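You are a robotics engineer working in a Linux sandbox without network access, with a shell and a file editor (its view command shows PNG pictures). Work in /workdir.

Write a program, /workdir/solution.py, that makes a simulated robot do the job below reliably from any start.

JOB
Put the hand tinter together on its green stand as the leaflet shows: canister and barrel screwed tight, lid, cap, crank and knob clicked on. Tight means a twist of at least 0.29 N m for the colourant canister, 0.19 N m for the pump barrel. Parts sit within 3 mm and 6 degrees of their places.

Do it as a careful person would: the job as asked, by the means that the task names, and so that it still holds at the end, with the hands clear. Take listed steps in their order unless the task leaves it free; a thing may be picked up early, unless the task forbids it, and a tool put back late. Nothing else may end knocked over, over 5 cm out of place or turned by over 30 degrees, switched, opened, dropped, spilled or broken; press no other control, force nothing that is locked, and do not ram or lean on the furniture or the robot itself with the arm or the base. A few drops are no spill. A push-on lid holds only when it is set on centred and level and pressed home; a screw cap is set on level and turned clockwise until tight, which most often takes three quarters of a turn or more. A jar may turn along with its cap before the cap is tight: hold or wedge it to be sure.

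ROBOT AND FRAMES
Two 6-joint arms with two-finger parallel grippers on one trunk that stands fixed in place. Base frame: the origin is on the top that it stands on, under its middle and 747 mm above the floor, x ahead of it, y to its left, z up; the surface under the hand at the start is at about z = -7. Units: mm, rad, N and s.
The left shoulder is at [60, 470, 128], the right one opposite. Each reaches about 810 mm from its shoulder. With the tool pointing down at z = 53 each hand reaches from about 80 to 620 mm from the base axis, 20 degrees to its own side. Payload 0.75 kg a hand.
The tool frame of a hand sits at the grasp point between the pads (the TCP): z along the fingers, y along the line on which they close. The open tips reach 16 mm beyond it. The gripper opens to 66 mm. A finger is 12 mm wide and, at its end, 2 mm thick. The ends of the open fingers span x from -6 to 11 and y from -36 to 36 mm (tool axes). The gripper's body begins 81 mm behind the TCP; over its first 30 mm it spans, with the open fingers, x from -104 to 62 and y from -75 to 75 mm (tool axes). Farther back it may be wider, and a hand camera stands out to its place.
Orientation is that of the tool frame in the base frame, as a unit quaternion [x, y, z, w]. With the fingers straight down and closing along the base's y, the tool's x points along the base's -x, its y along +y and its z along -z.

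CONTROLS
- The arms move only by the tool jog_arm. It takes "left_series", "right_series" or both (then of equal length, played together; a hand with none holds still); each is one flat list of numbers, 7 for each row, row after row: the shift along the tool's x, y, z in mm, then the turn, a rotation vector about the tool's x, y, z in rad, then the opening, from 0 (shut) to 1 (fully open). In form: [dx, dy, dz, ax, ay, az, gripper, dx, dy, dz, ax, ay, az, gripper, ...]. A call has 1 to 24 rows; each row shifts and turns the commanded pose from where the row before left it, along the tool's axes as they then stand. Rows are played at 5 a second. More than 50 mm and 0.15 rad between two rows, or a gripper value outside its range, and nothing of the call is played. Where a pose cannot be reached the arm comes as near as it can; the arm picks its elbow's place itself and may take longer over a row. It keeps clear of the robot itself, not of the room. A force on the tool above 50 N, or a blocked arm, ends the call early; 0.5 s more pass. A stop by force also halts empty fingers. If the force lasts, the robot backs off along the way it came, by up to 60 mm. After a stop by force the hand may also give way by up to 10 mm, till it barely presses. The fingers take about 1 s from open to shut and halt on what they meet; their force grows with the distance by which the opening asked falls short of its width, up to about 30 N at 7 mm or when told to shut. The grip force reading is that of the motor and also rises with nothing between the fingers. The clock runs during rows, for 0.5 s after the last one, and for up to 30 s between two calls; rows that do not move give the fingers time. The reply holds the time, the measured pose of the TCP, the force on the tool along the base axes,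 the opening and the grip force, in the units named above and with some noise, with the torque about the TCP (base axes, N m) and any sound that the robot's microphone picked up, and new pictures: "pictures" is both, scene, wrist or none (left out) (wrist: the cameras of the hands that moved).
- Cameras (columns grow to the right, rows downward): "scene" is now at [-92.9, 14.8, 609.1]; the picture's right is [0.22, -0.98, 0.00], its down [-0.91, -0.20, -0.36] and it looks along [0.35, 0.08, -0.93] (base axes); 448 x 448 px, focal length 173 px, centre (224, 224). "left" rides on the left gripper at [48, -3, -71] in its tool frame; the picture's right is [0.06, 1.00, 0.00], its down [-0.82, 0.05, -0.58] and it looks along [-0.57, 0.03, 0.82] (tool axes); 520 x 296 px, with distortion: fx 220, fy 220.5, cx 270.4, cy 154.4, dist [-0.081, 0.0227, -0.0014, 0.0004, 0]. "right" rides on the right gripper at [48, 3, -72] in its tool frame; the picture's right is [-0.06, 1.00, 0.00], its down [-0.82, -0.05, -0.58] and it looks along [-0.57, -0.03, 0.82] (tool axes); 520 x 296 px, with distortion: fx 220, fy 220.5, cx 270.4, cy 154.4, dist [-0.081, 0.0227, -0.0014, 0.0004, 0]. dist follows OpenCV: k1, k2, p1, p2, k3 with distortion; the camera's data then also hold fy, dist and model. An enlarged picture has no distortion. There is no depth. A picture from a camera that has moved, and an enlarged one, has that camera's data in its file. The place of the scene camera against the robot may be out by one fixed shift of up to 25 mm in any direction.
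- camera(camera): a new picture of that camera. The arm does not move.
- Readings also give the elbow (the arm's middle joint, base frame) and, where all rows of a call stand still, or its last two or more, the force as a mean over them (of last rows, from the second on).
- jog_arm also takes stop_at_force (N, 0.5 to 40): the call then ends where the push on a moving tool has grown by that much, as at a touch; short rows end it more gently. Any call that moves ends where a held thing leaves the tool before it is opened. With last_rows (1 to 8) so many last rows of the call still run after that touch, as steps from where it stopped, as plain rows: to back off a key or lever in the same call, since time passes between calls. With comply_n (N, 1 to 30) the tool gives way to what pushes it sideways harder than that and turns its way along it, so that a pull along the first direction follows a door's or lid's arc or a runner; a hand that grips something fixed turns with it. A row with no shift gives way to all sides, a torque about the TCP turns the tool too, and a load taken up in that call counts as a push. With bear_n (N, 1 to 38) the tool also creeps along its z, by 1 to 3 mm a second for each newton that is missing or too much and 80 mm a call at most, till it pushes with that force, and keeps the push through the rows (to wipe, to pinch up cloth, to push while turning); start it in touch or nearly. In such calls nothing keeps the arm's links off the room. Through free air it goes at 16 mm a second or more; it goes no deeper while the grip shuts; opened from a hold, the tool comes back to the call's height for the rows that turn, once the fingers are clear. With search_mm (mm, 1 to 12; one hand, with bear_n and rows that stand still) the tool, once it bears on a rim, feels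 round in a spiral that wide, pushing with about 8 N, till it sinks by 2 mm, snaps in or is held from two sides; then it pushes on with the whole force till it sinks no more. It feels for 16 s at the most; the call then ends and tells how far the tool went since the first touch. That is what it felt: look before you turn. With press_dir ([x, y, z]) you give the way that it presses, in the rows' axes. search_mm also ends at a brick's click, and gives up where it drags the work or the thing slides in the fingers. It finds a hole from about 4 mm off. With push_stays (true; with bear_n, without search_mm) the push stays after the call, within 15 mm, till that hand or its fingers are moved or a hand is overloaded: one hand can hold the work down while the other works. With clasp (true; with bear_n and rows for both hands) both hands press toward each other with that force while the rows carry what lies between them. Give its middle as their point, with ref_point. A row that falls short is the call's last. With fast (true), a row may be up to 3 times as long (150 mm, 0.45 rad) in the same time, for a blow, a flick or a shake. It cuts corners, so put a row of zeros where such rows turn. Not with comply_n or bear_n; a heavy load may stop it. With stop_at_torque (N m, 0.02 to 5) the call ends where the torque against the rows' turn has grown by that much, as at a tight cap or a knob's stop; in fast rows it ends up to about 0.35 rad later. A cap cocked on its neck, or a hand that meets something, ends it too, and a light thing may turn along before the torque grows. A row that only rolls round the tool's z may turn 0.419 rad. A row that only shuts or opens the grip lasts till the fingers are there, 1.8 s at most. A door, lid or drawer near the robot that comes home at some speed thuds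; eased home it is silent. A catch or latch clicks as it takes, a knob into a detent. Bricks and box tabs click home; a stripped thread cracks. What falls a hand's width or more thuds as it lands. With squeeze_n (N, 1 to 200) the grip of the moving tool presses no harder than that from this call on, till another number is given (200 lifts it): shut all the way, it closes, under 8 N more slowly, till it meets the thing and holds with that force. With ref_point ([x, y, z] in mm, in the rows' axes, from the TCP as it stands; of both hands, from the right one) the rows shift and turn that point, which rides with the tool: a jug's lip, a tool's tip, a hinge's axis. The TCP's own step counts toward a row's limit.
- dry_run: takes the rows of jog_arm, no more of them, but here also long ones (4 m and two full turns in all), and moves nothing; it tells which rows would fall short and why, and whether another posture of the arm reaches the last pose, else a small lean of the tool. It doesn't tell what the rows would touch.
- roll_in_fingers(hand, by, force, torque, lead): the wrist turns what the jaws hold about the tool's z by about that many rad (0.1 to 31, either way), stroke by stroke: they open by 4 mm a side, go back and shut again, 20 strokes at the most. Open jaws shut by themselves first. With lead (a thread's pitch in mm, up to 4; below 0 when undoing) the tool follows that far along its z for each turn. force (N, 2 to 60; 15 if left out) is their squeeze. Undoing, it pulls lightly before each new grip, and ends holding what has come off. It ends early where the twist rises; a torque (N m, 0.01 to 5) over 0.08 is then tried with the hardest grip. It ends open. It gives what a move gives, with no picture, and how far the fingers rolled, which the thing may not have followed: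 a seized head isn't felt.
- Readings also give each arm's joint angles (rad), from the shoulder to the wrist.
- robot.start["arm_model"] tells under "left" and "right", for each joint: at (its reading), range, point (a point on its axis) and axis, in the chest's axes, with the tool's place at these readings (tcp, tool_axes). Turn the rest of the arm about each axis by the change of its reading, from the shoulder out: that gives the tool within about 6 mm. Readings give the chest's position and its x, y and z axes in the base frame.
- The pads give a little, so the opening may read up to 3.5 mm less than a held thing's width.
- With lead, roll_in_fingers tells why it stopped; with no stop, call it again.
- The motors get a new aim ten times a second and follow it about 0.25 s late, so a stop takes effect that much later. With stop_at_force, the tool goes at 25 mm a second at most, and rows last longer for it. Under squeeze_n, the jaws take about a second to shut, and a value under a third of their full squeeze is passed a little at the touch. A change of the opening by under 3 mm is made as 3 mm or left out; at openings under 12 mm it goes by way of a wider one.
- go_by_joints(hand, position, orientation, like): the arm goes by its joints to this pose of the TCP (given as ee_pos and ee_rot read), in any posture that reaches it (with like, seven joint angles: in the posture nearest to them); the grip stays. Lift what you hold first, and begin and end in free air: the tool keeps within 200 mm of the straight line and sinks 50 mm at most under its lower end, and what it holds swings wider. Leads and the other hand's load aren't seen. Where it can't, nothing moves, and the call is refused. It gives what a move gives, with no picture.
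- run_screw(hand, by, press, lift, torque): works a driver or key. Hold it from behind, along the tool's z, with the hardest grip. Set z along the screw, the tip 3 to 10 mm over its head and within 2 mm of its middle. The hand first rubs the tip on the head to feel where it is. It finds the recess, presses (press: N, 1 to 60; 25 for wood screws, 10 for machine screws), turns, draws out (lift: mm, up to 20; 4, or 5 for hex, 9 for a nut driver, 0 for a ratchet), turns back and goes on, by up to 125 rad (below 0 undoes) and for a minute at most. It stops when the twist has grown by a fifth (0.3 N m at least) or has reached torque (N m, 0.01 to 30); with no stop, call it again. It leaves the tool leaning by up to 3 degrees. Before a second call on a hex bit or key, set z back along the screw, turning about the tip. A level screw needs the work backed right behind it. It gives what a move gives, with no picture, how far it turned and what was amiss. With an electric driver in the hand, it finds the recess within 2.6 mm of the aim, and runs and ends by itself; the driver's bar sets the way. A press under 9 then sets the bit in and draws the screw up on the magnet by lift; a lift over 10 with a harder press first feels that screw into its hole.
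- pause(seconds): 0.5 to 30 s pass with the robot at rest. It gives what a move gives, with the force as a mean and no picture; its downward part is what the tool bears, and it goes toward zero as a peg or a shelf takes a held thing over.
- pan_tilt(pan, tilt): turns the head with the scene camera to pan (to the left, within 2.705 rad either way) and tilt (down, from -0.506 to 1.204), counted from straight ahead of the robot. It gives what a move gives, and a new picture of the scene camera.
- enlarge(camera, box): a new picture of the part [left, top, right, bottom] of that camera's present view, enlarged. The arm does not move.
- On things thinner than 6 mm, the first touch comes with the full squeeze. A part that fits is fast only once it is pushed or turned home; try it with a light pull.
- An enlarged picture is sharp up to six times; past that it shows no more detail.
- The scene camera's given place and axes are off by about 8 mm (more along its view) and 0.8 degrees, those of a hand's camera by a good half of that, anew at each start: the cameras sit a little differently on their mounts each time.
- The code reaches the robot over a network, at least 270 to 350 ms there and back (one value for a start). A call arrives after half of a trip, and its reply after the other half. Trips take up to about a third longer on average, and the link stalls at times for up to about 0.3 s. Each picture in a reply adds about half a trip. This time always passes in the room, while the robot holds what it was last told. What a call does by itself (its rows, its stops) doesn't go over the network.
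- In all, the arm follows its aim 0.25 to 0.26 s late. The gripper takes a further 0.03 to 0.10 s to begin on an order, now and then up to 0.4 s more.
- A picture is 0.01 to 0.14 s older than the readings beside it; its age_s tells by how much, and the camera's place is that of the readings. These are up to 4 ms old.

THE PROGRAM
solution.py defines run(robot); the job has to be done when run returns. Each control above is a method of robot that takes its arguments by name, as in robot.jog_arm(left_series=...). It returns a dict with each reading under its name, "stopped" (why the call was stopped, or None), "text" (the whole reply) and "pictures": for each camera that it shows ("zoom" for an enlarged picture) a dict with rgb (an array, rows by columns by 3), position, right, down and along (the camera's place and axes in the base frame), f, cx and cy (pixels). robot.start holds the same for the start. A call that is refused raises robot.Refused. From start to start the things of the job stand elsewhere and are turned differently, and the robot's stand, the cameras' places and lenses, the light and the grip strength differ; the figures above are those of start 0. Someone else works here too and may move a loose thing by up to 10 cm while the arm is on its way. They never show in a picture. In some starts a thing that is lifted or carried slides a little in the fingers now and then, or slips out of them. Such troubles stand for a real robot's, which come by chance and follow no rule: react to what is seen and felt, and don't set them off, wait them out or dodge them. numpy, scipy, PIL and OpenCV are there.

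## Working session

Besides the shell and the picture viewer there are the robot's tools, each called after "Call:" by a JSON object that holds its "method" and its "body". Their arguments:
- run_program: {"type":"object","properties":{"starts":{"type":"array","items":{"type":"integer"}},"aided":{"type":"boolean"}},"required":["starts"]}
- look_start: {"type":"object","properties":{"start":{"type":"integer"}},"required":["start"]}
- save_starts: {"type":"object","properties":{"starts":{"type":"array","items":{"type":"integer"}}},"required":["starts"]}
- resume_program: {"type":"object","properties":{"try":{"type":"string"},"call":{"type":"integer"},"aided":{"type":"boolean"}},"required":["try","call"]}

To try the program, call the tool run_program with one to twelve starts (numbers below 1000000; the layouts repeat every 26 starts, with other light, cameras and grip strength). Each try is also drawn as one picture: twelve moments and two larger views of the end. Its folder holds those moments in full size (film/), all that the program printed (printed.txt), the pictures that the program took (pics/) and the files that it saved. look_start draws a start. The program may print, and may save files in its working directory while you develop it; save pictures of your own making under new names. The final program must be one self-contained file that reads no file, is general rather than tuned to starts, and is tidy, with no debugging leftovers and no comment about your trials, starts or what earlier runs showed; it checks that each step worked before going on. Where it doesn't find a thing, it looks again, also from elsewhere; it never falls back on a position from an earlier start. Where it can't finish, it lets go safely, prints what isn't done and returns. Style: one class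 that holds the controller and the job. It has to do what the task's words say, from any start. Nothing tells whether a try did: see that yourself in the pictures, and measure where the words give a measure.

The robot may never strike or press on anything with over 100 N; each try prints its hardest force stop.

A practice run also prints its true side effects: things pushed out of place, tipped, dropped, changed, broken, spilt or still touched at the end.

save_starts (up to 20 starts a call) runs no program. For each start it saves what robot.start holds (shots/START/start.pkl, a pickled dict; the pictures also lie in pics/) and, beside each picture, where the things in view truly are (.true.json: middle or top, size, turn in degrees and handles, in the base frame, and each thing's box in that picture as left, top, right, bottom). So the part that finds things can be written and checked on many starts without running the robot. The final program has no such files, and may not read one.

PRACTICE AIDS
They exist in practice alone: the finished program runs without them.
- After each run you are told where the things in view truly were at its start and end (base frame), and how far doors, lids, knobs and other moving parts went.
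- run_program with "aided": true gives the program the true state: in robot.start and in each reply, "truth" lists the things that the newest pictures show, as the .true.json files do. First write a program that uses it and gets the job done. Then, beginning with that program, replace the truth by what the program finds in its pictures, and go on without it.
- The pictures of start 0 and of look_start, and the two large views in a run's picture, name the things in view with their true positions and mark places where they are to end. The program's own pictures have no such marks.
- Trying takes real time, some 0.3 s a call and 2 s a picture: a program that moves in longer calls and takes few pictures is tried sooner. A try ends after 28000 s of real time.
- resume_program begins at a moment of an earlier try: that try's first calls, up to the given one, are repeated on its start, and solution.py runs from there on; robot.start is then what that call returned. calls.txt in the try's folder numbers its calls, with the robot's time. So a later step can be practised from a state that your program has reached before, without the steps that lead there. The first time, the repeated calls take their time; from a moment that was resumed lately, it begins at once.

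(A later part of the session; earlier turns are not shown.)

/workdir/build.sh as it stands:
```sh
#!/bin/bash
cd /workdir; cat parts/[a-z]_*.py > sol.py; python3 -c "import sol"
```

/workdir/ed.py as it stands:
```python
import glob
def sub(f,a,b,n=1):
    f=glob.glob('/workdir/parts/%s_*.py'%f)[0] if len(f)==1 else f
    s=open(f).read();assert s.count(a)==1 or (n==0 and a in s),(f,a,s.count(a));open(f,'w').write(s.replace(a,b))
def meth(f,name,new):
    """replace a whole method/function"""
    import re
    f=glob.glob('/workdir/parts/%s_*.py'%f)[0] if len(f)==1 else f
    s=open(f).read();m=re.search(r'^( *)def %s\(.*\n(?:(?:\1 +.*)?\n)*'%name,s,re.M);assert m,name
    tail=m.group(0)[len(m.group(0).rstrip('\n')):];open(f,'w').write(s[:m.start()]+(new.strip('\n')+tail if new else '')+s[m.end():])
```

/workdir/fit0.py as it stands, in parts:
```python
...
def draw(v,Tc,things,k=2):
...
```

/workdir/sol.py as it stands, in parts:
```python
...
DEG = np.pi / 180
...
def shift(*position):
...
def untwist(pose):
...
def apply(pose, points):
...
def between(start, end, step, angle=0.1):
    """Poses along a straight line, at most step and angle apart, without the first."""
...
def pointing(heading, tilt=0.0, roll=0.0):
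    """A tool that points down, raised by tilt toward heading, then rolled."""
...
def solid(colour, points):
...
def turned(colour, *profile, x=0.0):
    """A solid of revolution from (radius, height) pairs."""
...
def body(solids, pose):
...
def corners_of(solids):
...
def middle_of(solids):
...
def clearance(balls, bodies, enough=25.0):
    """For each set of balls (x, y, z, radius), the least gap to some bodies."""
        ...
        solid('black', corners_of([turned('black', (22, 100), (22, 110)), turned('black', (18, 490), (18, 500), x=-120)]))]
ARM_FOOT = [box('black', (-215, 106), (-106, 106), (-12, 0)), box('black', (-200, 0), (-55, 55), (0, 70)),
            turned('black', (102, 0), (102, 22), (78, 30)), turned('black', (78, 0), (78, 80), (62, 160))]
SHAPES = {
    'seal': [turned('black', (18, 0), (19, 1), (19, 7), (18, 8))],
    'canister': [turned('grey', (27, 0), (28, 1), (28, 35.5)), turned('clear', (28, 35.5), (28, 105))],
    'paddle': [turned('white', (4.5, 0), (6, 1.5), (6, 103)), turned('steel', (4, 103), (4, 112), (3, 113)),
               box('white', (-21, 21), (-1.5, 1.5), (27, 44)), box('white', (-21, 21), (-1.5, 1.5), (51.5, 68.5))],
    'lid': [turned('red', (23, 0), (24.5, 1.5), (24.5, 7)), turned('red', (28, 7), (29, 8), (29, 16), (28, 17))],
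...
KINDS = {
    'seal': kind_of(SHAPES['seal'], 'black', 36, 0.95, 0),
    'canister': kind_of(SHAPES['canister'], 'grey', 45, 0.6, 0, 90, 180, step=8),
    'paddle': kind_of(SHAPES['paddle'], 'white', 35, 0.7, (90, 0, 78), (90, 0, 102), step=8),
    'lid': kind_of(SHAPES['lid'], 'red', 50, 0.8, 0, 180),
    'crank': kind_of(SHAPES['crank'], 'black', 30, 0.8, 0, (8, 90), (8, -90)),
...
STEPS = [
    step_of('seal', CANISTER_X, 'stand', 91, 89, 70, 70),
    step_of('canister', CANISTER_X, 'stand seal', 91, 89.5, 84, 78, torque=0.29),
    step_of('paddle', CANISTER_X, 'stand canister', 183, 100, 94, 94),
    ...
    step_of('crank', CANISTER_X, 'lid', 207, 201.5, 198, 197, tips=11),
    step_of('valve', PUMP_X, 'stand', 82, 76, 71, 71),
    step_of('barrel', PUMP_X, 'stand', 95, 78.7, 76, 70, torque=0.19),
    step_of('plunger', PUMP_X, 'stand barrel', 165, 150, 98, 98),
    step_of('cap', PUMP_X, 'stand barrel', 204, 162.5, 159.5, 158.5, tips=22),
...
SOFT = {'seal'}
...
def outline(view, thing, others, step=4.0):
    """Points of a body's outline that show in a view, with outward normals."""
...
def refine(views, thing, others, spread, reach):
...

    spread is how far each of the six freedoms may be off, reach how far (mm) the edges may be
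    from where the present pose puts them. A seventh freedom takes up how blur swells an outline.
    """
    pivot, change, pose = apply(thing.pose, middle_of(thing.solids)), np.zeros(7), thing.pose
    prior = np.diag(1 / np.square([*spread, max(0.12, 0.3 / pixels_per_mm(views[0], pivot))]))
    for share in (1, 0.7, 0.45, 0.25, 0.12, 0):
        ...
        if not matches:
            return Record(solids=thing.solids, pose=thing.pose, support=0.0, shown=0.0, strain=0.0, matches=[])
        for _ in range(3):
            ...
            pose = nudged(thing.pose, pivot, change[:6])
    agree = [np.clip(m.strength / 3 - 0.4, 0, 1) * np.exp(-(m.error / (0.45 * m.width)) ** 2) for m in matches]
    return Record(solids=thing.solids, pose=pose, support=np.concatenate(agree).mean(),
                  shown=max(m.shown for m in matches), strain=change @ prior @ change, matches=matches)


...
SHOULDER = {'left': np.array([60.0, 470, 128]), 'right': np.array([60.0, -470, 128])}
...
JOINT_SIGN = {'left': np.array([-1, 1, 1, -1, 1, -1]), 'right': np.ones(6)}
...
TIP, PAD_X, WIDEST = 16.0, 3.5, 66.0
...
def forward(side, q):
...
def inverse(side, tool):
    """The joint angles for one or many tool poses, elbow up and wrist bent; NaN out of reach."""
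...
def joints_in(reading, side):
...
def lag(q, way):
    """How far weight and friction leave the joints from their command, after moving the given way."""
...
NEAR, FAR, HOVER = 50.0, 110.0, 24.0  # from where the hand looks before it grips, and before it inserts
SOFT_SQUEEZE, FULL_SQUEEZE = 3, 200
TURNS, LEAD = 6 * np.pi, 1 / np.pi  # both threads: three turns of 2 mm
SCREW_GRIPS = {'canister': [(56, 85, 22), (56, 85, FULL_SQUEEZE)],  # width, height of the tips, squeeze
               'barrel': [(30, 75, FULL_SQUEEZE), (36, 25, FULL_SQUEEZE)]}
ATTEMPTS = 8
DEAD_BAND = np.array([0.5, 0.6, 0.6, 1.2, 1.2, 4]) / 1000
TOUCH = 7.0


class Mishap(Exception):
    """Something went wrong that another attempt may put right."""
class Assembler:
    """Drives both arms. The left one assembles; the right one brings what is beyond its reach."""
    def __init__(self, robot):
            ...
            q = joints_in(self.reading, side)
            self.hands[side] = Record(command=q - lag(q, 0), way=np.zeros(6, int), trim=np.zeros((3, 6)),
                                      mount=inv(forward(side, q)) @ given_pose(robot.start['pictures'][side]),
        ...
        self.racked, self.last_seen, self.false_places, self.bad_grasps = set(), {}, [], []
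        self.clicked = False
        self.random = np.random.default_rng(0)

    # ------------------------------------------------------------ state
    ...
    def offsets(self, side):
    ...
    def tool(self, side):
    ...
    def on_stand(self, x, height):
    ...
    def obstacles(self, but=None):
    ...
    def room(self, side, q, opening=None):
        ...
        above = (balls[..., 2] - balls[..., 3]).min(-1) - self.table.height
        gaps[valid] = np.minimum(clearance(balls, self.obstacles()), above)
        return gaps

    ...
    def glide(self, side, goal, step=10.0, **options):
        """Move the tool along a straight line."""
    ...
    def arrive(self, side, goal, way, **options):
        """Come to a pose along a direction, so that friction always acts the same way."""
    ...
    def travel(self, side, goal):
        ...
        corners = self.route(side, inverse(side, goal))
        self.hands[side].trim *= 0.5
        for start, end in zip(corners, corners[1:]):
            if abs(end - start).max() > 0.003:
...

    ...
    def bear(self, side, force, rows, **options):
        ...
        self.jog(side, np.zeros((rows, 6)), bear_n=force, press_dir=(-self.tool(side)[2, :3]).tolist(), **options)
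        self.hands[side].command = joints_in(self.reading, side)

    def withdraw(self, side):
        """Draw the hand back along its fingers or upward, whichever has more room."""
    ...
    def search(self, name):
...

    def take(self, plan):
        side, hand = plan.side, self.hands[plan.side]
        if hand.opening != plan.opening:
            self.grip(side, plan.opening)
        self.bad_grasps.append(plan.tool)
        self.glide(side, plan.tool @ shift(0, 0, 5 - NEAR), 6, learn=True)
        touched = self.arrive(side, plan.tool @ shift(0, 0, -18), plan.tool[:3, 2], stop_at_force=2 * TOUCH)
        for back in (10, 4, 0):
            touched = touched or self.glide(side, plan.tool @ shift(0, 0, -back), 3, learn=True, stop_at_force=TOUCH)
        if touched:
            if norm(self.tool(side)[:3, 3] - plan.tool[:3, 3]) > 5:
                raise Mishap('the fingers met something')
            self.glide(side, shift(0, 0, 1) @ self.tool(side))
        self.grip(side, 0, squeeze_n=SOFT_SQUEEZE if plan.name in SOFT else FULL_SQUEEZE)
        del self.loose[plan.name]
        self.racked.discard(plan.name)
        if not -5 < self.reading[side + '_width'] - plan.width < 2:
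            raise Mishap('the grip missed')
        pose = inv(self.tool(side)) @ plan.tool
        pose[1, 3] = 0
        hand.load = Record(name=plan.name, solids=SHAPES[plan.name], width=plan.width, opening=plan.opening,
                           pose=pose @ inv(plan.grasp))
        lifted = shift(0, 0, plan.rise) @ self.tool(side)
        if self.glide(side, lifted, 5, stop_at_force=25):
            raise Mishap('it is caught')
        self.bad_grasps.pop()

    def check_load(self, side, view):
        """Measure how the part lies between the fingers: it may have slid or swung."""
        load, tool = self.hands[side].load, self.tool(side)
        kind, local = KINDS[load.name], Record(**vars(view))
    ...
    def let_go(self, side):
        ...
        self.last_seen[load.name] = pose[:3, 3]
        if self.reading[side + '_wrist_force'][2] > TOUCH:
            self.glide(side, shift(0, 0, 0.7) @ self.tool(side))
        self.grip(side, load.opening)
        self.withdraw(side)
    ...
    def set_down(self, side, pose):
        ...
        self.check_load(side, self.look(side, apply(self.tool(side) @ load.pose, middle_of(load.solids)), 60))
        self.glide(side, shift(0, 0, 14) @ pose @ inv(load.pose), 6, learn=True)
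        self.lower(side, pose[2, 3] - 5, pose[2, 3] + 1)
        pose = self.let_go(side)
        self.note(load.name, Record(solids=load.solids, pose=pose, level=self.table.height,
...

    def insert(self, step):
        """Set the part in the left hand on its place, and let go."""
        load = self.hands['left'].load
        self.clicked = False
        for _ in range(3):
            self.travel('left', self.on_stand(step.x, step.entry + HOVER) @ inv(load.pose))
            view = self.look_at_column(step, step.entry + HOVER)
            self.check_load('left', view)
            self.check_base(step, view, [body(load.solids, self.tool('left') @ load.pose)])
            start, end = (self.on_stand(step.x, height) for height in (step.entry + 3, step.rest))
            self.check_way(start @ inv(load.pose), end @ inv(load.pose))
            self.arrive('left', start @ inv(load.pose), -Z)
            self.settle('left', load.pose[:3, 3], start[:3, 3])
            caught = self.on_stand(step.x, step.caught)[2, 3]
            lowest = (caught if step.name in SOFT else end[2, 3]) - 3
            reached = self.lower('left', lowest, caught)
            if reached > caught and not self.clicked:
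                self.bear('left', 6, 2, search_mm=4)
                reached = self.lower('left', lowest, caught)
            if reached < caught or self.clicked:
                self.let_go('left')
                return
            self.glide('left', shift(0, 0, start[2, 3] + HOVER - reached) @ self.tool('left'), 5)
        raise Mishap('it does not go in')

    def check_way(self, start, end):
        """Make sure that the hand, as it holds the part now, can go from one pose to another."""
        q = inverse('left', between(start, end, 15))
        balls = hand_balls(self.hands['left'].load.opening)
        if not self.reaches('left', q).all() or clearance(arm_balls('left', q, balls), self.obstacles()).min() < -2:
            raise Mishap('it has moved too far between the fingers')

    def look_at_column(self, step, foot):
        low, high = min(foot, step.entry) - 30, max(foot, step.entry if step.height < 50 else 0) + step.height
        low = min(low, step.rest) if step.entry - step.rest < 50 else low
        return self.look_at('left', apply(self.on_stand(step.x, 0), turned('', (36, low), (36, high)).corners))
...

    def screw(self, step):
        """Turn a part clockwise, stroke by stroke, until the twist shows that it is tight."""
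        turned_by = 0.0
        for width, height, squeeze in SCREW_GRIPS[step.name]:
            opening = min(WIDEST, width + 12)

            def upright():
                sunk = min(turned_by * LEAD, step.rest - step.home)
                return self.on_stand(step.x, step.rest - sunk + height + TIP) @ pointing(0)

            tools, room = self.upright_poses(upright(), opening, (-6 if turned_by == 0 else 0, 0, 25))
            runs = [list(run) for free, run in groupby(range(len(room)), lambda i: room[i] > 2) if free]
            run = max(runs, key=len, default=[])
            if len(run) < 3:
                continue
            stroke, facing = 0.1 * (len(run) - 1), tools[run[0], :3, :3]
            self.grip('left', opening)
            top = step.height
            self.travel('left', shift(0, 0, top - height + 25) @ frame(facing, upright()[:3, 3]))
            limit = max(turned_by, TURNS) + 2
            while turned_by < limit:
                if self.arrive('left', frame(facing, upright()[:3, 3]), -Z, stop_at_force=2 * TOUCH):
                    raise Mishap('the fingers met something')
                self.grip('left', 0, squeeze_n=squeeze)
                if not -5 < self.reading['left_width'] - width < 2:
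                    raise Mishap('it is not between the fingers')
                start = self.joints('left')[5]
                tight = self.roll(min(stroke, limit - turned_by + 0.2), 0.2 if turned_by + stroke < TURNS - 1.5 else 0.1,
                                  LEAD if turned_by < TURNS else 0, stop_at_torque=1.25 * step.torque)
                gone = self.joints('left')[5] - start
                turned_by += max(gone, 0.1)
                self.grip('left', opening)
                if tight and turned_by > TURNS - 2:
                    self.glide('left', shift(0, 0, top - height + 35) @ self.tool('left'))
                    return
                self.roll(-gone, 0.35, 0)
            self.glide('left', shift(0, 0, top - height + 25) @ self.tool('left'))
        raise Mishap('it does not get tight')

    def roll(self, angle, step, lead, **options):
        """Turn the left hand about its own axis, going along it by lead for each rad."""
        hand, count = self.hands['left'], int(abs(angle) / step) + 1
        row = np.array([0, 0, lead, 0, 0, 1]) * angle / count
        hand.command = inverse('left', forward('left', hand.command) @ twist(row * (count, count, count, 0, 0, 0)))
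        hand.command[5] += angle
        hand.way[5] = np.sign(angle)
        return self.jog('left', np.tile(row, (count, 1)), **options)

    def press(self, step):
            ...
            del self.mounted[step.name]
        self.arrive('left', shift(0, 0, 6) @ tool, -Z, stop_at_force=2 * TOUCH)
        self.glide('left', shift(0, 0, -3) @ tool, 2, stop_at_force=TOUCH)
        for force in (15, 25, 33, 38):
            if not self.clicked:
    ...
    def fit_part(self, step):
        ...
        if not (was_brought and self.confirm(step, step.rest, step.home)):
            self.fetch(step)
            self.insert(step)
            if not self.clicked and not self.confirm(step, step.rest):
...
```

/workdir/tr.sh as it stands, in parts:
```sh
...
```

```bash
cd /workdir && cat > /tmp/e1.py <<'E'
from ed import *
sub('b',"ARM_FOOT = [","POLE_GUARD = [solid('', corners_of([turned('', (45, 100), (45, 110)), turned('', (45, 520), (90, 660), x=-120)]))]\nARM_FOOT = [")
sub('f',"""DEAD_BAND = np.array([0.5, 0.6, 0.6, 1.2, 1.2, 4]) / 1000
TOUCH = 7.0
""","""DEAD_BAND = np.array([1, 1.2, 1.2, 1.5, 1.5, 6]) / 1000
BUMP = 22.0
""")
sub('f',"""SCREW_GRIPS = {'canister': [(56, 85, 22), (56, 85, FULL_SQUEEZE)],  # width, height of the tips, squeeze
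               'barrel': [(30, 75, FULL_SQUEEZE), (36, 25, FULL_SQUEEZE)]}
""","""SCREW_GRIPS = {'canister': (56, 85, 20), 'barrel': (30, 75, FULL_SQUEEZE)}  # width, height of the tips, squeeze
""")
sub('f',"way=np.zeros(6, int), trim=np.zeros((3, 6)),","sag=np.zeros(6), drag=np.zeros(6),")
sub('f',"clearance(balls, self.obstacles()), above)","clearance(balls, [*self.obstacles(), body(POLE_GUARD, np.eye(4))]), above)")
meth('f','jog','''
    def take_in(self, side, reading):
        """Keep the reply to a move. Tells whether a stop that was asked for came."""
        hand, self.reading, stopped = self.hands[side], reading, reading['stopped'] or ''
        self.clicked |= bool(re.search('heard:.*(snap|click)', reading['text']))
        if stopped or 'short by' in reading['text']:
            hand.command = None
        if hand.load and ('left the tool' in stopped or reading[side + '_width'] < hand.load.width / 2):
            self.last_seen[hand.load.name], hand.load = self.tool(side)[:3, 3], None
            raise Mishap('it slipped out of the fingers')
        if 'passed its limit' in stopped or 'blocked' in stopped:
            raise Mishap('the hand met something')
        return bool(stopped)

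    def jog(self, side, rows, **options):
        """Play rows of six numbers. Tells whether a stop that was asked for came."""
        series = np.c_[rows, np.full(len(rows), self.hands[side].opening / WIDEST)]
        calls = [{side + '_series': series[first:first + 24].ravel().tolist()} for first in range(0, len(series), 24)]
        return any(self.take_in(side, self.robot.jog_arm(**call, **options)) for call in calls)

    def command_for(self, side, q, way):
        """The command that brings the joints to a posture when they come the given way."""
        hand = self.hands[side]
        return q - self.offsets(side) - lag(q, way) - hand.sag + way * hand.drag

    def anchor(self, side):
        """Rows count from the commanded pose. Where a stop has left that unknown, command a known one."""
        hand = self.hands[side]
        if hand.command is None:
            command = self.command_for(side, self.joints(side), 0)
            pose = forward(side, command)
            try:
                self.take_in(side, self.robot.go_by_joints(
                    hand=side, position=pose[:3, 3].tolist(), like=np.insert(command * JOINT_SIGN[side], 2, 0).tolist(),
                    orientation=Rotation.from_matrix(pose[:3, :3]).as_quat().tolist()))
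            except self.robot.Refused:
                command = joints_in(self.reading, side)
            hand.command = command
''')
meth('f','follow','''
    def follow(self, side, path, free=False, **options):
        """Move through some postures, commanding each joint ahead by what it will lag.

        A move that ends in free air teaches how far that was off.
        """
        hand = self.hands[side]
        if np.isnan(path).any():
            raise Mishap('a pose is out of reach')
        self.anchor(side)
        start = last = self.joints(side)
        way, poses = np.zeros(6), [forward(side, hand.command)]
        for q in path:
            moves = abs(q - last) > DEAD_BAND
            way, last = np.where(moves, np.sign(q - last), way), np.where(moves, q, last)
            hand.command = self.command_for(side, last, way)
            poses.extend(between(poses[-1], forward(side, hand.command), 45, 0.145))
        stopped = self.jog(side, [untwist(inv(a) @ b) for a, b in zip(poses, poses[1:])], **options)
        if free and hand.command is not None:
            q = self.joints(side)
            way = np.where(way, way, np.sign(q - start) * (abs(q - start) > 2 * DEAD_BAND))
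            surprise = np.clip(self.command_for(side, q, way) - hand.command, -0.015, 0.015) * abs(way)
            hand.sag = np.clip(hand.sag + 0.45 * surprise, -0.035, 0.035)
            hand.drag = np.clip(hand.drag - 0.15 * way * surprise, -0.003, 0.008)
        return stopped
''')
meth('f','arrive','''
    def come_down(self, side, goal, **options):
        """Come to a pose from above, in ever shorter moves."""
        return any(self.glide(side, shift(0, 0, above) @ goal, 4, free=True, **options) for above in (12, 5, 0))

    def rock(self, side, drop):
        """Lower the hand by the shoulder alone, so that it keeps to one arc however the joints stick."""
        step = np.eye(6)[1] * drop / norm((self.tool(side)[:3, 3] - SHOULDER[side])[:2])
        self.follow(side, self.joints(side) + np.outer((0.5, 1), step))

    def relax(self, side):
        self.follow(side, self.joints(side)[None])
''')
meth('f','settle','''
    def take_aim(self, side, target, above, free):
        """Hover with the load's foot where rocking will lower it exactly on a target."""
        foot = self.hands[side].load.pose[:3, 3]
        for count in range(9 if free else 2):
            q, gap = self.joints(side), target - apply(self.tool(side), foot)
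            rates = np.array([1e3 * apply(forward(side, q + d) - forward(side, q), foot) for d in 1e-3 * np.eye(6)])
            if norm(gap - rates[1] * gap[2] / rates[1, 2]) < 0.45 + 0.05 * count:
                return
            joints = max(([1, 3, 4], [1, 0, 4], [1, 0, 3]),
                         key=lambda j: abs(np.linalg.det(rates[j])) * (0.4 if 0 in j else 1))
            change = np.linalg.solve(rates[joints].T, gap)
            change[0] += above / rates[1, 2]
            change[0] *= abs(change[0] * rates[1, 2]) > 1.8
            q[joints] += np.clip(change, -0.04, 0.04)
            self.follow(side, q[None], free)
''')
sub('f',"        self.hands[side].trim *= 0.5\n","")
sub('f',"""        self.hands[side].command = joints_in(self.reading, side)

    def withdraw""","""        self.hands[side].command = None

    def withdraw""")
meth('h','take','''
    def take(self, plan):
        side, hand = plan.side, self.hands[plan.side]
        if hand.opening != plan.opening:
            self.grip(side, plan.opening)
        self.bad_grasps.append(plan.tool)
        self.reach_in(side, plan.tool)
        self.grip(side, 0, squeeze_n=SOFT_SQUEEZE if plan.name in SOFT else FULL_SQUEEZE)
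        del self.loose[plan.name]
        self.racked.discard(plan.name)
        if not -5 < self.reading[side + '_width'] - plan.width < 2:
            raise Mishap('the grip missed')
        pose = inv(self.tool(side)) @ plan.tool
        pose[1, 3] = 0
        hand.load = Record(name=plan.name, solids=SHAPES[plan.name], width=plan.width, opening=plan.opening,
                           pose=pose @ inv(plan.grasp))
        if self.glide(side, shift(0, 0, plan.rise) @ self.tool(side), 5, stop_at_force=BUMP + 5):
            raise Mishap('it is caught')
        self.bad_grasps.pop()

    def reach_in(self, side, tool):
        """Bring the open fingers round something, moving along them."""
        for back in (32, 18, 10, 4, 0):
            goal = tool @ shift(0, 0, -back)
            stopped = self.glide(side, goal, 4, free=back > 15, stop_at_force=BUMP)
            if stopped or (back < 15 and norm((self.tool(side) - goal)[:3, 3]) > 6):
                raise Mishap('the fingers met something')
        if norm((self.tool(side) - tool)[:3, 3]) > 1.7:
            self.glide(side, tool)
''')
meth('h','lower','''
    def lower(self, side, pose, caught, rocks=0):
        """Lower the load to a pose, or until it bears on something. Returns the height of its foot.

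        The joints are springs, so the length of a step bounds its push. Below caught it may push harder.
        """
        load, stalls = self.hands[side].load, 0
        reached = (self.tool(side) @ load.pose)[2, 3]
        while reached > pose[2, 3] and stalls < (4 if pose[2, 3] + 7 < reached < caught else 2) and not self.clicked:
            if rocks > 0 and stalls < 2:
                self.rock(side, 3 + 1.5 * stalls)
            else:
                self.glide(side, shift(0, 0, reached - pose[2, 3] - 4 - stalls) @ pose @ inv(load.pose), 2.5)
            before, reached = reached, (self.tool(side) @ load.pose)[2, 3]
            stalls, rocks = (stalls + 1, rocks) if before - reached < 1.1 else (0, rocks - 1)
        return reached
''')
sub('h',"""        if self.reading[side + '_wrist_force'][2] > TOUCH:
            self.glide(side, shift(0, 0, 0.7) @ self.tool(side))
""","""        self.relax(side)
""")
sub('h',"""        self.glide(side, shift(0, 0, 14) @ pose @ inv(load.pose), 6, learn=True)
        self.lower(side, pose[2, 3] - 5, pose[2, 3] + 1)
""","""        self.come_down(side, shift(0, 0, 7) @ pose @ inv(load.pose))
        self.lower(side, shift(0, 0, -2) @ pose, -np.inf)
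""")
meth('h','insert','''
    def insert(self, step):
        """Set the part in the left hand on its place, and let go."""
        load = self.hands['left'].load
        for _ in range(3):
            self.travel('left', self.on_stand(step.x, step.entry + HOVER) @ inv(load.pose))
            view = self.look_at_column(step, step.entry + HOVER)
            self.check_load('left', view)
            self.check_base(step, view, [body(load.solids, self.tool('left') @ load.pose)])
            start, end = (self.on_stand(step.x, height) @ inv(load.pose) for height in (step.entry + 5, step.rest))
            self.check_way(start, end)
            self.come_down('left', start)
            if self.feel_in(step):
                self.let_go('left')
                return
            self.glide('left', shift(0, 0, HOVER - 5) @ start, 5)
        raise Mishap('it does not go in')

    def feel_in(self, step):
        """Lower the load on its place. Where it stands on a rim, lift it and try the next likeliest spot."""
        grid = np.mgrid[-4:4.1:0.25, -4:4.1:0.25, :1].reshape(3, -1).T
        chance = 1 / (1 + (norm(grid, axis=1) / 2) ** 2)
        entry, caught = self.on_stand(step.x, step.entry)[:3, 3], self.on_stand(step.x, step.caught)[2, 3]
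        reached = entry[2]
        for _ in range(6):
            aim = grid[chance.argmax()]
            self.take_aim('left', np.r_[entry[:2], reached] + aim, 4.5, free=reached > entry[2] - 2.5)
            tried = (self.tool('left') @ self.hands['left'].load.pose)[:3, 3] - entry
            reached = self.lower('left', shift(*aim) @ self.on_stand(step.x, step.rest - 2), caught, rocks=3)
            if reached < caught or self.clicked:
                return True
            chance *= 1 - 0.9 * np.exp(-(norm((grid - tried)[:, :2], axis=1) / 1.1) ** 4)
            self.rock('left', -4.5)
        return False
''')
meth('h','screw','''
    def screw(self, step):
        """Turn a part clockwise, stroke by stroke, until the twist shows that it is tight.

        The wrist springs back from such a stop, so last strokes follow in which the pads slip.
        """
        width, height, squeeze = SCREW_GRIPS[step.name]
        opening, clear = min(WIDEST, width + 12), step.height - height + 25
        tools, room = self.upright_poses(self.on_stand(step.x, step.rest + height + TIP) @ pointing(0), opening,
                                         (step.home - step.rest, 0, 25))
        runs = [list(run) for free, run in groupby(range(len(room)), lambda i: room[i] > 2) if free]
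        run = max(runs, key=len, default=[])
        if len(run) < 3:
            raise Mishap('there is no room to turn it')
        stroke, first = 0.1 * (len(run) - 1), tools[run[0]]
        self.grip('left', opening)
        self.travel('left', shift(0, 0, clear) @ first)
        if self.come_down('left', first, stop_at_force=BUMP):
            raise Mishap('the fingers met something')
        total, limit, stops, tight = 0.0, TURNS + 2.5, 0, False
        while total < limit - 0.05:
            start = shift(0, 0, -min(total, TURNS) * LEAD) @ first
            self.roll(inverse('left', start)[5] - self.joints('left')[5], 0.35, 0)
            if norm((self.tool('left') - start)[:3, 3]) > 1.3:
                self.glide('left', start, free=True)
            self.grip('left', 0, squeeze_n=squeeze if total < TURNS + 0.5 or tight else FULL_SQUEEZE)
            if not -5 < self.reading['left_width'] - width < 2:
                raise Mishap('it is not between the fingers')
            before, angle = self.joints('left')[5], min(stroke, limit - total, max(TURNS - total, 0) + 0.7)
            stopped = self.roll(angle, 0.2 if total + angle < TURNS - 1 else 0.1, LEAD if total < TURNS else 0,
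                                **({} if tight else {'stop_at_torque': 1.25 * step.torque}))
            total += max(self.joints('left')[5] - before, 0) if stopped else angle
            stops = stops + 1 if stopped else 0
            if stopped and (total > TURNS - 1 or stops == 3):
                tight, limit = True, total + 0.4
            self.grip('left', opening)
        self.glide('left', shift(0, 0, clear + 10) @ self.tool('left'))
        return tight
''')
meth('h','roll','''
    def roll(self, angle, step, lead, **options):
        """Turn the left hand about its own axis, going along it by lead for each rad."""
        self.anchor('left')
        hand, count = self.hands['left'], int(abs(angle) / step) + 1
        hand.command = inverse('left', forward('left', hand.command) @ shift(0, 0, lead * angle))
        hand.command[5] += angle
        return self.jog('left', np.tile([0, 0, lead, 0, 0, 1], (count, 1)) * angle / count, **options)
''')
sub('h',"""        self.arrive('left', shift(0, 0, 6) @ tool, -Z, stop_at_force=2 * TOUCH)
        self.glide('left', shift(0, 0, -3) @ tool, 2, stop_at_force=TOUCH)
""","""        self.come_down('left', shift(0, 0, 6) @ tool, stop_at_force=BUMP)
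        self.glide('left', shift(0, 0, -1) @ tool, 2)
""")
sub('h',"""            self.fetch(step)
            self.insert""","""            self.clicked = False
            self.fetch(step)
            self.insert""")
sub('b',"'stand', 91, 89, 70, 70)","'stand', 91, 84, 70, 70)")
sub('b',"91, 89.5, 84","91, 88.3, 84")
sub('b',"82, 76, 71, 71","82, 78, 71, 71")
sub('b',"165, 150, 98","165, 159, 98")
E
python3 /tmp/e1.py 2>&1 | tail -3 || true; PYTHONPATH=. python3 /tmp/e1.py; ./build.sh
```

```text
Traceback (most recent call last):
  File "/tmp/e1.py", line 3, in <module>
    sub('f',"""DEAD_BAND = np.array([0.5, 0.6, 0.6, 1.2, 1.2, 4]) / 1000
    ~~~^^^^^^^^^^^^^^^^^^^^^^^^^^^^^^^^^^^^^^^^^^^^^^^^^^^^^^^^^^^^^^^^^
  File "/workdir/ed.py", line 4, in sub
    s=open(f).read();assert s.count(a)==1 or (n==0 and a in s),(f,a,s.count(a));open(f,'w').write(s.replace(a,b))
                            ^^^^^^^^^^^^^^^^^^^^^^^^^^^^^^^^^^
AssertionError: ('/workdir/parts/f_control.py', 'DEAD_BAND = np.array([0.5, 0.6, 0.6, 1.2, 1.2, 4]) / 1000\nTOUCH = 7.0\n', 0)
```

```bash
cd /workdir && grep -c "^POLE_GUARD" parts/b_models.py; awk '!(/^POLE_GUARD/ && seen++)' parts/b_models.py > /tmp/b && cp /tmp/b parts/b_models.py; grep -c "^POLE_GUARD" parts/b_models.py; grep -n "def feel_in\|TOUCH\|learn=\|arrive" parts/*.py; cat det1.py | head -50; cat gt.py | head -20
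```

```text
2
1
parts/h_job.py:240:    def feel_in(self, step):
parts/h_job.py:428:                self.glide(side, shift(0, 0, -45) @ self.tool(side), 3, stop_at_force=TOUCH)
from det0 import *
from multiprocessing import Pool
def job(s):
    cv2.setNumThreads(1)
    t=time.time();w,v,st=scene(s);tr=first_truth(s);O=FIX+leaflets(w,-5,FIX)+heaps(w,-5)+[st];r=sightings(v,'rack',-5,O,6,3)[0];O.append(r)
    off=r.pose[:3,3]-tr['pump plunger']['centre'];out={}
    for n in SHAPES:
        if n in RACK_PLACES: continue
        c=np.array(tr[NAMES[n]]['centre'])+off if NAMES[n] in tr else np.full(3,9e3);F=sightings(v,n,-5,O,6,5)
        good=[f for f in F if norm((f.place-c)[:2])<20];bad=[f for f in F if norm((f.place-c)[:2])>=20]
        def what(f): return min(tr,key=lambda k:norm(f.place-off-tr[k]['centre'])).split()[-1]+'%.0f'%min(norm((f.place-off-tr[k]['centre'])[:2]) for k in tr)
        out[n]='%2d %-28s | %s'%(s,fmt(good[0],c) if good else '--' if c[0]<1e3 else 'hidden',fmt(bad[0],c)+what(bad[0]) if bad else '')
    return out,time.time()-t
if __name__=='__main__':
    R=Pool(2).map(job,range(1,13));print([round(r[1]) for r in R])
    for n in R[0][0]:
        print(n)
        for a,b in zip(R[:6],R[6:]): print('  %-68s %s'%(a[0][n],b[0][n]))
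from cal0 import *
CAL=pickle.load(open('cal.pkl','rb'))
def truth_poses(name,t):
    S=SHAPES[name];m=middle_of(S);c=t['centre']
    if t['tilt']<30: return [shift(*c)@turn(Z,t['yaw']*DEG)@shift(*-m)]
    if name=='crank': return [shift(*c)@turn(Z,(t['yaw']+a)*DEG)@turn(Y,8*DEG)@turn(X,sg*np.pi/2)@shift(*-m) for sg in(1,-1) for a in(0,180)]
    return [shift(*c)@turn(Z,a*DEG)@turn(Y,t['tilt']*DEG)@shift(*-m) for a in range(0,360,10)]
def first_truth(s):
    import json;tr={}
    L=pickle.load(open(f'runs/016_start{s}/log.pkl','rb'))
    for n,k,r in L:
        for t in r.get('truth',[]): tr.setdefault(t['name']+('2' if t['name']=='leaflet' and t['centre'][1]<-200 else ''),t)
    return tr
def greyness(v,T,name):
    S=SHAPES[name];lab=paint(v,[body(S,T)],lambda s:200 if s.colour=='grey' else 100);L=likeness(v,'grey')
    return L[lab==200].mean() if (lab==200).any() else 0
if __name__=='__main__':
    GT={}
    for s in CAL:
        Zs=zooms(f'016_start{s}');x=CAL[s];tr=first_truth(s);vs=[mkview(z,x) for z in Zs if z.cam=='left']
```

```bash
cd /workdir && cat > /tmp/e2.py <<'E'
from ed import *
sub('c',"""    agree = [np.clip(m.strength / 3 - 0.4, 0, 1) * np.exp(-(m.error / (0.45 * m.width)) ** 2) for m in matches]
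    return Record(solids=thing.solids, pose=pose, support=np.concatenate(agree).mean(),
""","""    agree = np.concatenate([np.clip(m.strength / 3 - 0.4, 0, 1) * np.exp(-(m.error / (0.45 * m.width)) ** 2)
                            for m in matches])
    normals = np.vstack([m.normals for m in matches])
    crowd = 2 + np.exp(12 * (normals @ normals.T - 1)).sum(1)
    return Record(solids=thing.solids, pose=pose, support=agree.mean(), all_round=np.average(agree, weights=1 / crowd),
""")
sub('c',"support=0.0, shown=0.0, strain=0.0, matches=[])","support=0.0, all_round=0.0, shown=0.0, strain=0.0,\n                          matches=[])")
sub('c',"""A seventh freedom takes up how blur swells an outline.
""","""A seventh freedom takes up how blur swells an outline.
    The fit's support is the share of its outline that lies on edges; in all_round, every direction
    of the outline counts alike, so that the ends of a long thing weigh as much as its sides.
""")
sub('h',"                self.glide(side, shift(0, 0, -45) @ self.tool(side), 3, stop_at_force=TOUCH)","                self.lower(side, shift(0, 0, -45) @ self.tool(side) @ load.pose, -np.inf)")
E
python3 /tmp/e2.py && ./build.sh && cat > t4.py <<'E'
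from tracer import *
import tracer
def cases(run,what):
    S=pickle.load(open(f'/workdir/runs/{run}/states.pkl','rb'));R=Replay(run)
    for n,w,args,b in S:
        if w!=what: continue
        L=Log.__new__(Log);L.r=R;L.Refused=R.Refused;L.truth={};L.log=R.L[:n+1];R.i=n;a=T.__new__(T);T.t0=time.time();T.out='/tmp/o'
        vars(a).update(loads(b),robot=L,reading=[r for _,_,r in L.log if 'left_ee_pos' in r][-1],states=[]);yield a,args
if __name__=='__main__':
  F=[];rf=sol.refine
  def spy(*a): F.append(rf(*a));return F[-1]
  sol.refine=spy
  for s in (1,3,4,8):
    for a,(side,) in cases(f'037_start{s}','check_load'):
        l=a.hands[side].load
        if l.name not in sys.argv[1:]: continue
        old=l.pose;F.clear();KINDS[l.name].usual=5
        try: Assembler.check_load(a,side,lastview(a))
        except Mishap: pass
        o=[];G=[]
        for f in sorted(F,key=lambda f:-f.all_round):
            d=(f.pose-old)[:3,3]
            if all(norm(d-g)>2 for g in G): G.append(d);o.append('%.2f/%.2f %s%.0f'%(f.all_round,f.support,d[[0,2]].round(),untwist(f.pose@inv(old))[4]/DEG))
        f=F[0];print(s,a.n(),l.name,'%.2f/%.2f'%(f.all_round,f.support),(f.pose-old)[[0,2],3].round(),'|',' ; '.join(o[:3]))
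E
python3 t4.py paddle plunger barrel canister
```

```text
1 112 canister 0.52/0.62 [ 0. -0.] | 0.68/0.71 [ 2. -1.]0 ; 0.57/0.59 [11.  7.]0 ; 0.55/0.56 [15. 10.]0
1 222 paddle 0.81/0.80 [-1.  0.] | 0.81/0.80 [-1.  0.]-1 ; 0.55/0.55 [-3. 11.]-2 ; 0.55/0.61 [-2.  6.]-1
1 404 barrel 0.43/0.53 [0. 0.] | 0.56/0.51 [ 5. -9.]7 ; 0.53/0.58 [14. 11.]-1 ; 0.53/0.58 [11.  8.]-0
1 444 barrel 0.71/0.72 [ 0. -1.] | 0.74/0.74 [ 0. -1.]-0 ; 0.60/0.54 [-13.  -2.]-9 ; 0.56/0.58 [-1.  5.]-1
1 720 plunger 0.53/0.65 [ 0. -0.] | 0.57/0.68 [-0.  3.]-1 ; 0.55/0.55 [-14.   6.]-10 ; 0.53/0.65 [ 2. 12.]-0
3 117 canister 0.64/0.68 [-1. -1.] | 0.72/0.74 [-1. -1.]-1 ; 0.49/0.46 [-9.  8.]-9 ; 0.49/0.61 [5. 6.]-1
3 185 paddle 0.65/0.69 [1. 0.] | 0.69/0.73 [-0.  3.]-0 ; 0.67/0.72 [1. 1.]1 ; 0.58/0.68 [-1.  6.]-1
3 435 barrel 0.68/0.70 [0. 0.] | 0.68/0.70 [1. 0.]0 ; 0.46/0.49 [-3.  5.]1 ; 0.39/0.42 [-7.  9.]1
3 461 barrel 0.75/0.77 [0. 0.] | 0.75/0.77 [0. 0.]-0 ; 0.59/0.64 [-1.  5.]-1 ; 0.49/0.47 [-13.  -2.]-10
3 675 plunger 0.47/0.72 [ 1. -1.] | 0.55/0.51 [ 28. -24.]27 ; 0.54/0.73 [ 2. -2.]1 ; 0.52/0.57 [ 2. 11.]-4
3 719 plunger 0.47/0.58 [1. 0.] | 0.77/0.75 [2. 7.]1 ; 0.62/0.66 [-0.  4.]-1 ; 0.60/0.55 [20. 16.]14
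3 733 plunger 0.59/0.57 [-1. -0.] | 0.59/0.57 [-1. -0.]-1 ; 0.47/0.45 [2. 3.]2 ; 0.45/0.44 [-17.  -2.]-10
3 748 plunger 0.58/0.53 [-1. -0.] | 0.59/0.54 [-1. -1.]-0 ; 0.53/0.49 [17. -2.]10 ; 0.51/0.43 [18. 10.]12
4 101 canister 0.52/0.65 [0. 0.] | 0.65/0.67 [-2.  2.]0 ; 0.54/0.67 [1. 0.]-0 ; 0.36/0.45 [-12.   5.]0
4 180 paddle 0.71/0.73 [0. 0.] | 0.80/0.83 [-0.  2.]0 ; 0.71/0.73 [0. 0.]-0 ; 0.63/0.67 [-1.  5.]-0
4 332 barrel 0.49/0.50 [-1. -1.] | 0.52/0.52 [-0. -1.]-0 ; 0.50/0.51 [-2.  0.]-0 ; 0.44/0.45 [-6.  3.]-0
4 776 plunger 0.56/0.65 [-1.  0.] | 0.63/0.71 [-1.  0.]1 ; 0.60/0.71 [-1.  4.]-1 ; 0.60/0.65 [2. 9.]1
4 789 plunger 0.32/0.40 [ 0. -0.] | 0.54/0.61 [-0.  8.]-1 ; 0.52/0.56 [-12.  13.]-10 ; 0.49/0.53 [-12.  20.]-12
4 803 plunger 0.44/0.64 [-0. -0.] | 0.56/0.68 [-0. -1.]1 ; 0.48/0.49 [-14.  14.]-11 ; 0.48/0.49 [-13.  19.]-11
4 890 plunger 0.61/0.71 [ 0. -1.] | 0.67/0.74 [ 0. -2.]2 ; 0.54/0.67 [ 5. -4.]8 ; 0.52/0.57 [-1.  6.]-8
4 915 plunger 0.71/0.72 [-0. -0.] | 0.71/0.72 [-0. -0.]0 ; 0.61/0.64 [-2.  7.]-1 ; 0.57/0.63 [-1.  3.]-0
4 928 plunger 0.62/0.65 [ 1. -0.] | 0.62/0.65 [ 1. -0.]1 ; 0.55/0.59 [2. 7.]1 ; 0.55/0.57 [-1. 18.]-1
4 941 plunger 0.50/0.53 [ 2. -0.] | 0.61/0.62 [ 3. -1.]2 ; 0.59/0.47 [19. -1.]13 ; 0.54/0.46 [19.  1.]14
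8 80 canister 0.41/0.55 [ 0. -1.] | 0.52/0.60 [10.  7.]2 ; 0.49/0.61 [7. 3.]2 ; 0.48/0.58 [14. 11.]2
8 151 paddle 0.32/0.30 [1. 0.] | 0.45/0.44 [-17.  18.]-12 ; 0.40/0.43 [-18.  14.]-13 ; 0.40/0.38 [-19.   1.]-11
8 172 paddle 0.37/0.37 [-1. -0.] | 0.54/0.50 [-50. -11.]-26 ; 0.45/0.42 [-51.  -9.]-26 ; 0.42/0.42 [24. -3.]13
8 201 paddle 0.63/0.63 [-0. -0.] | 0.64/0.67 [-0. -0.]1 ; 0.54/0.56 [11. 50.]26 ; 0.47/0.49 [ 3. 20.]12
8 226 paddle 0.61/0.64 [-1. -1.] | 0.72/0.72 [ 1. -3.]-0 ; 0.61/0.64 [-1. -1.]-0 ; 0.57/0.52 [-11. -18.]-11
```

```bash
cd /workdir && python3 mont.py /tmp/m.jpg 3 1 runs/037_start8/v0080_load.jpg runs/037_start1/v0112_load.jpg runs/037_start1/v0404_load.jpg runs/037_start4/v0332_load.jpg runs/037_start8/v0151_load.jpg runs/037_start8/v0172_load.jpg runs/037_start1/v0222_load.jpg runs/037_start3/v0461_load.jpg runs/037_start4/v0915_load.jpg
```

```text
(no output)
```

View /tmp/m.jpg

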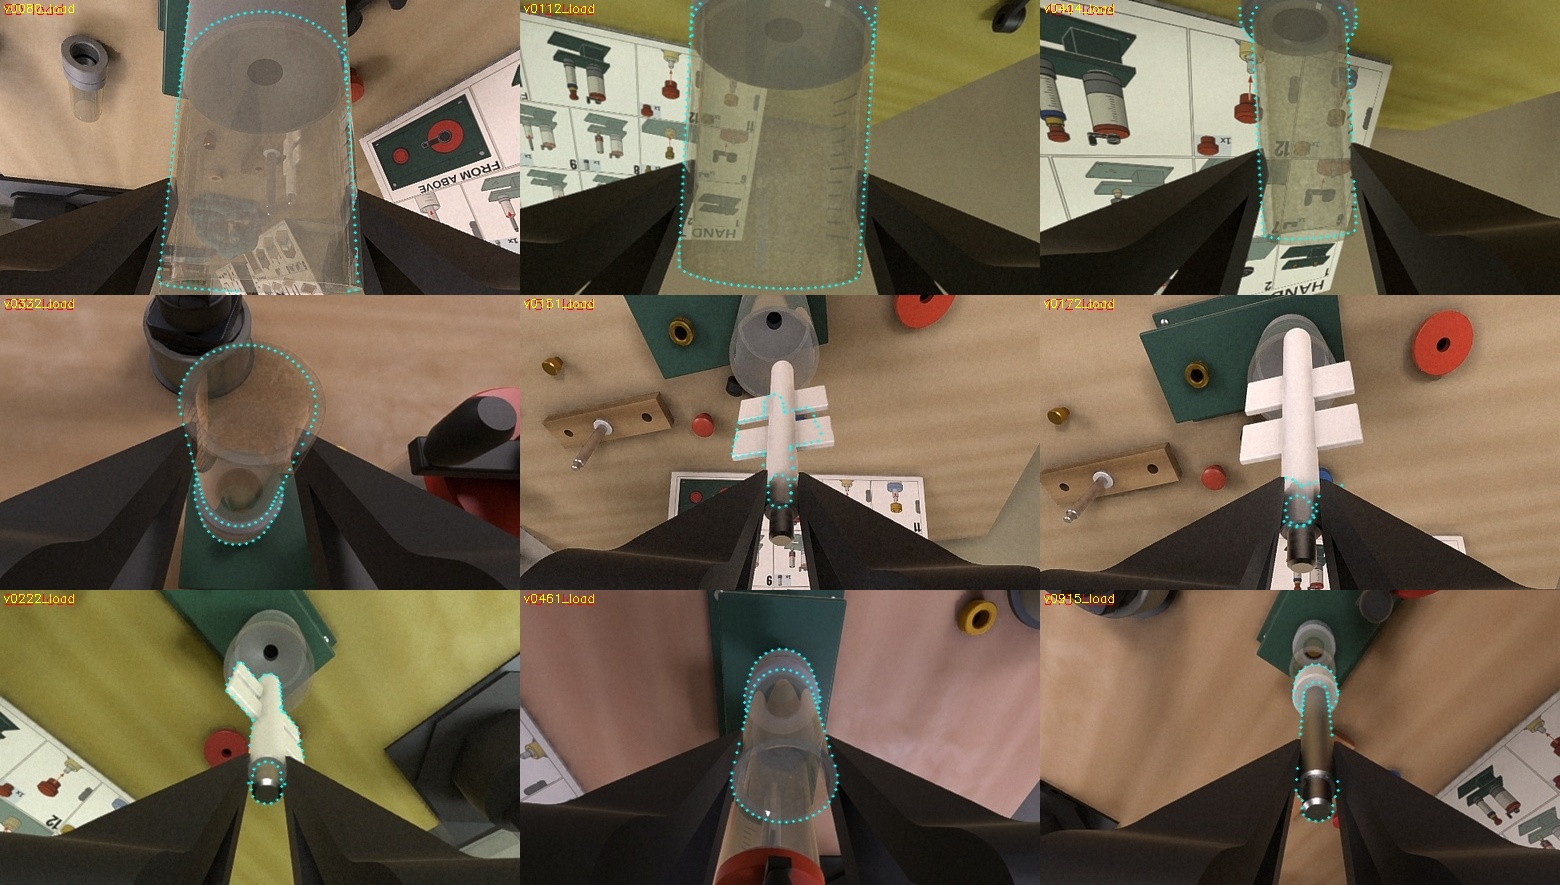

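```bash
cd /workdir && for f in runs/0[23]*/trace.txt; do awk -v f=$(basename $(dirname $f)) '$3=="STEP"{s=$4} $3=="load"{print f,s,$0}' $f; done | sed 's/  */ /g; s/\[ /[/g' | python3 -c "
import sys,re
n=0
for l in sys.stdin:
    v=[[float(x) for x in g.split()] for g in re.findall(r'\[([^\]]*)\]',l)];n+=1
    if len(v)>1 and (max(map(abs,v[0]))>2 or max(map(abs,v[1]))>3): print(l.strip()[:120])
print(n)"; grep -c "slipped" runs/03*/trace.txt | grep -v ":0"; ./tr.sh 037_start8 133 152
```

```text
036_start0 seal 53 t115 load r0.85 sh0.79 [-0.4 0.2 0.8] [0.3 -3.4 0.2]
036_start1 seal 54 t123 load r0.88 sh0.78 [-2.4 0.7 4.9] [-0. -3.6 0.1]
036_start4 seal 68 t153 load r0.86 sh0.79 [-1.3 -0.1 3.4] [0.9 -6.6 -0.8]
036_start8 seal 48 t105 load r0.96 sh0.79 [-0.4 -0. 2.1] [0.6 -3.1 0.1]
036_start8 canister 79 t157 load r1.09 sh0.62 [-0. -0.2 -2.4] [-0.1 2.2 0.1]
037_start3 plunger 719 t1392 load r1.05 sh0.91 [-0.1 -0.1 6.6] [1. 1.4 -0.1]
037_start4 plunger 789 t1334 load r0.84 sh0.90 [0.8 0.2 7.6] [-1.2 -0.6 0.6]
037_start8 paddle 151 t323 load r0.62 sh0.94 [3.4 -0. 16.9] [-0.1 -12.3 0.5]
037_start8 paddle 172 t367 load r0.72 sh0.55 [0.2 -0.3 0.6] [0.1 -26. -0.2]
53
runs/037_start0/trace.txt:1
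runs/037_start3/trace.txt:2
runs/037_start8/trace.txt:1
 133 t277 base s0.86 sh0.26 [ 0.1 0. -1. ]
 133 t277 inspect True r1.35 s0.81 sh1.00 [ 0.4 -0.5 1.2] [0.4 0.2 2.6] T [-1. -2.] yaw-166 tilt0 foot77
 133 t277 STEP paddle 291s
 136 t284 survey left {'paddle': 0.86}
 136 t284 look paddle r0.86 moved [-1. 0.1 0. ] tilt 0 sunk 4.3
 138 t292 survey left {'paddle': 0.8}
 138 t292 look paddle r0.80 moved [ 0.1 -0.2 0.1] tilt 0 sunk 4.4
 148 t318 take left score -8.3 slant 15 site 100 w 10.5 [339.1 -45. 110.4]
 151 t323 load r0.62 sh0.94 [ 3.4 -0. 16.9] [ -0.1 -12.3 0.5]
 151 t323 base s0.78 sh0.51 [-0.7 -0.3 -0.2]
```

```bash
cd /workdir && python3 rd.py 037_start8 143 150 | cut -c1-150; grep -B3 "slipped" runs/037_start{0,3,8}/trace.txt -h | cut -c1-140; python3 - <<'E'
from t4 import *
for a,(side,) in cases('037_start8','check_load'):
    if a.n()==151:
        l=a.hands[side].load;v=lastview(a);P=a.tool(side)@l.pose;cv2.imwrite('/tmp/a.jpg',draw(v,[body(l.solids,P)],1,others=False))
        print(apply(P,middle_of(l.solids)),six(P),[t for t in a.robot.r.L[151][2]['truth'] if 'paddle' in t['name']])
E
python3 mont.py /tmp/m.jpg 2 1 /tmp/a.jpg runs/037_start8/v0138_look.jpg
```

```text
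143 jog_arm l 2 {'stop_at_force': 14.0} t 306.7 [336.7, -40.2, 121.6] F [-1.7, 5.6, -1.0] Tz 0.01 w 25.9 g 0.2 
144 jog_arm l 3 {'stop_at_force': 7.0} t 308.2 [338.0, -40.9, 119.0] F [0.8, -2.4, 2.2] Tz 0.04 w 25.9 g 0.0 
145 jog_arm l 4 {'stop_at_force': 7.0} t 310.0 [342.3, -42.6, 114.7] F [1.6, -1.9, 3.0] Tz -0.01 w 25.9 g 0.0 
146 jog_arm l 4 {'stop_at_force': 7.0} t 311.9 [336.9, -35.6, 101.9] F [-1.3, 1.9, 0.6] Tz 0.05 w 25.9 g 0.0 
147 jog_arm l 1 {'squeeze_n': 200} t 313.2 [336.8, -36.1, 101.9] F [-2.1, 4.0, 0.2] Tz 0.02 w 10.8 g 32.5 
148 jog_arm l 10 {'stop_at_force': 25} t 317.5 [339.0, -43.2, 160.2] F [-4.8, 8.8, -2.4] Tz 0.06 w 10.5 g 31.9 
149 jog_arm l 11 {} t 320.6 [284.6, 79.7, 350.0] F [2.7, -6.7, 5.3] Tz 0.04 w 10.5 g 32.4 
150 jog_arm l 7 {} t 322.8 [252.5, 164.5, 308.3] F [1.9, -4.1, 2.4] Tz -0.03 w 10.5 g 31.7 
  70 t153   look seal r0.91 moved [-0.  -0.3  2. ] tilt 25 sunk 77.7
      #80 the held thing left the tool F [0.1, -0.1, -2.2] Tz 0.03 w 20.8 
  80 t169   take left score -8.8 slant 0 site 8 w 20.8 [239.6 250.8  93.5]
seal: it slipped out of the fingers
--
  76 t168   look canister r0.98 moved [1.  0.7 0.9] tilt 90 sunk -1.9
  86 t184   take left score -6.4 slant 40 site 78 w 55.5 [225.5 299.2  24.7]
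      #88 the held thing left the tool heard: thud F [-0.2, -0.6, 0.0] Tz 0.05 w 0.0 
canister: it slipped out of the fingers
--
 316 t671   plan right via [195. -90.] z1.0 -32.4 3.2s
 326 t690   take right score -32.4 slant 48 site 13 w 21.0 [ 84.3 143.4  19.9]
      #330 the held thing left the tool F [1.3, 0.8, 0.1] Tz 0.01 w 0.0 
crank: it slipped out of the fingers
--
 172 t367   base s0.59 sh0.87 [-0.6 -0.1 -0.2]
paddle: it has moved too far between the fingers
      #174 the held thing left the tool F [0.4, -0.5, 2.5] Tz 0.05 w 0.0 
paddle: it slipped out of the fingers
[256.6 159.1 259.4] [257.3 158.6 202.9] [  0.1  -1.  -94.7] [{'name': 'stirring paddle', 'centre': [255.0, 164.0, 257.0], 'size': [42.0, 12.0, 113.0], 'yaw': -95.0, 'tilt': 2, 'foot_top_z': [200.0, 314.0]}]
```

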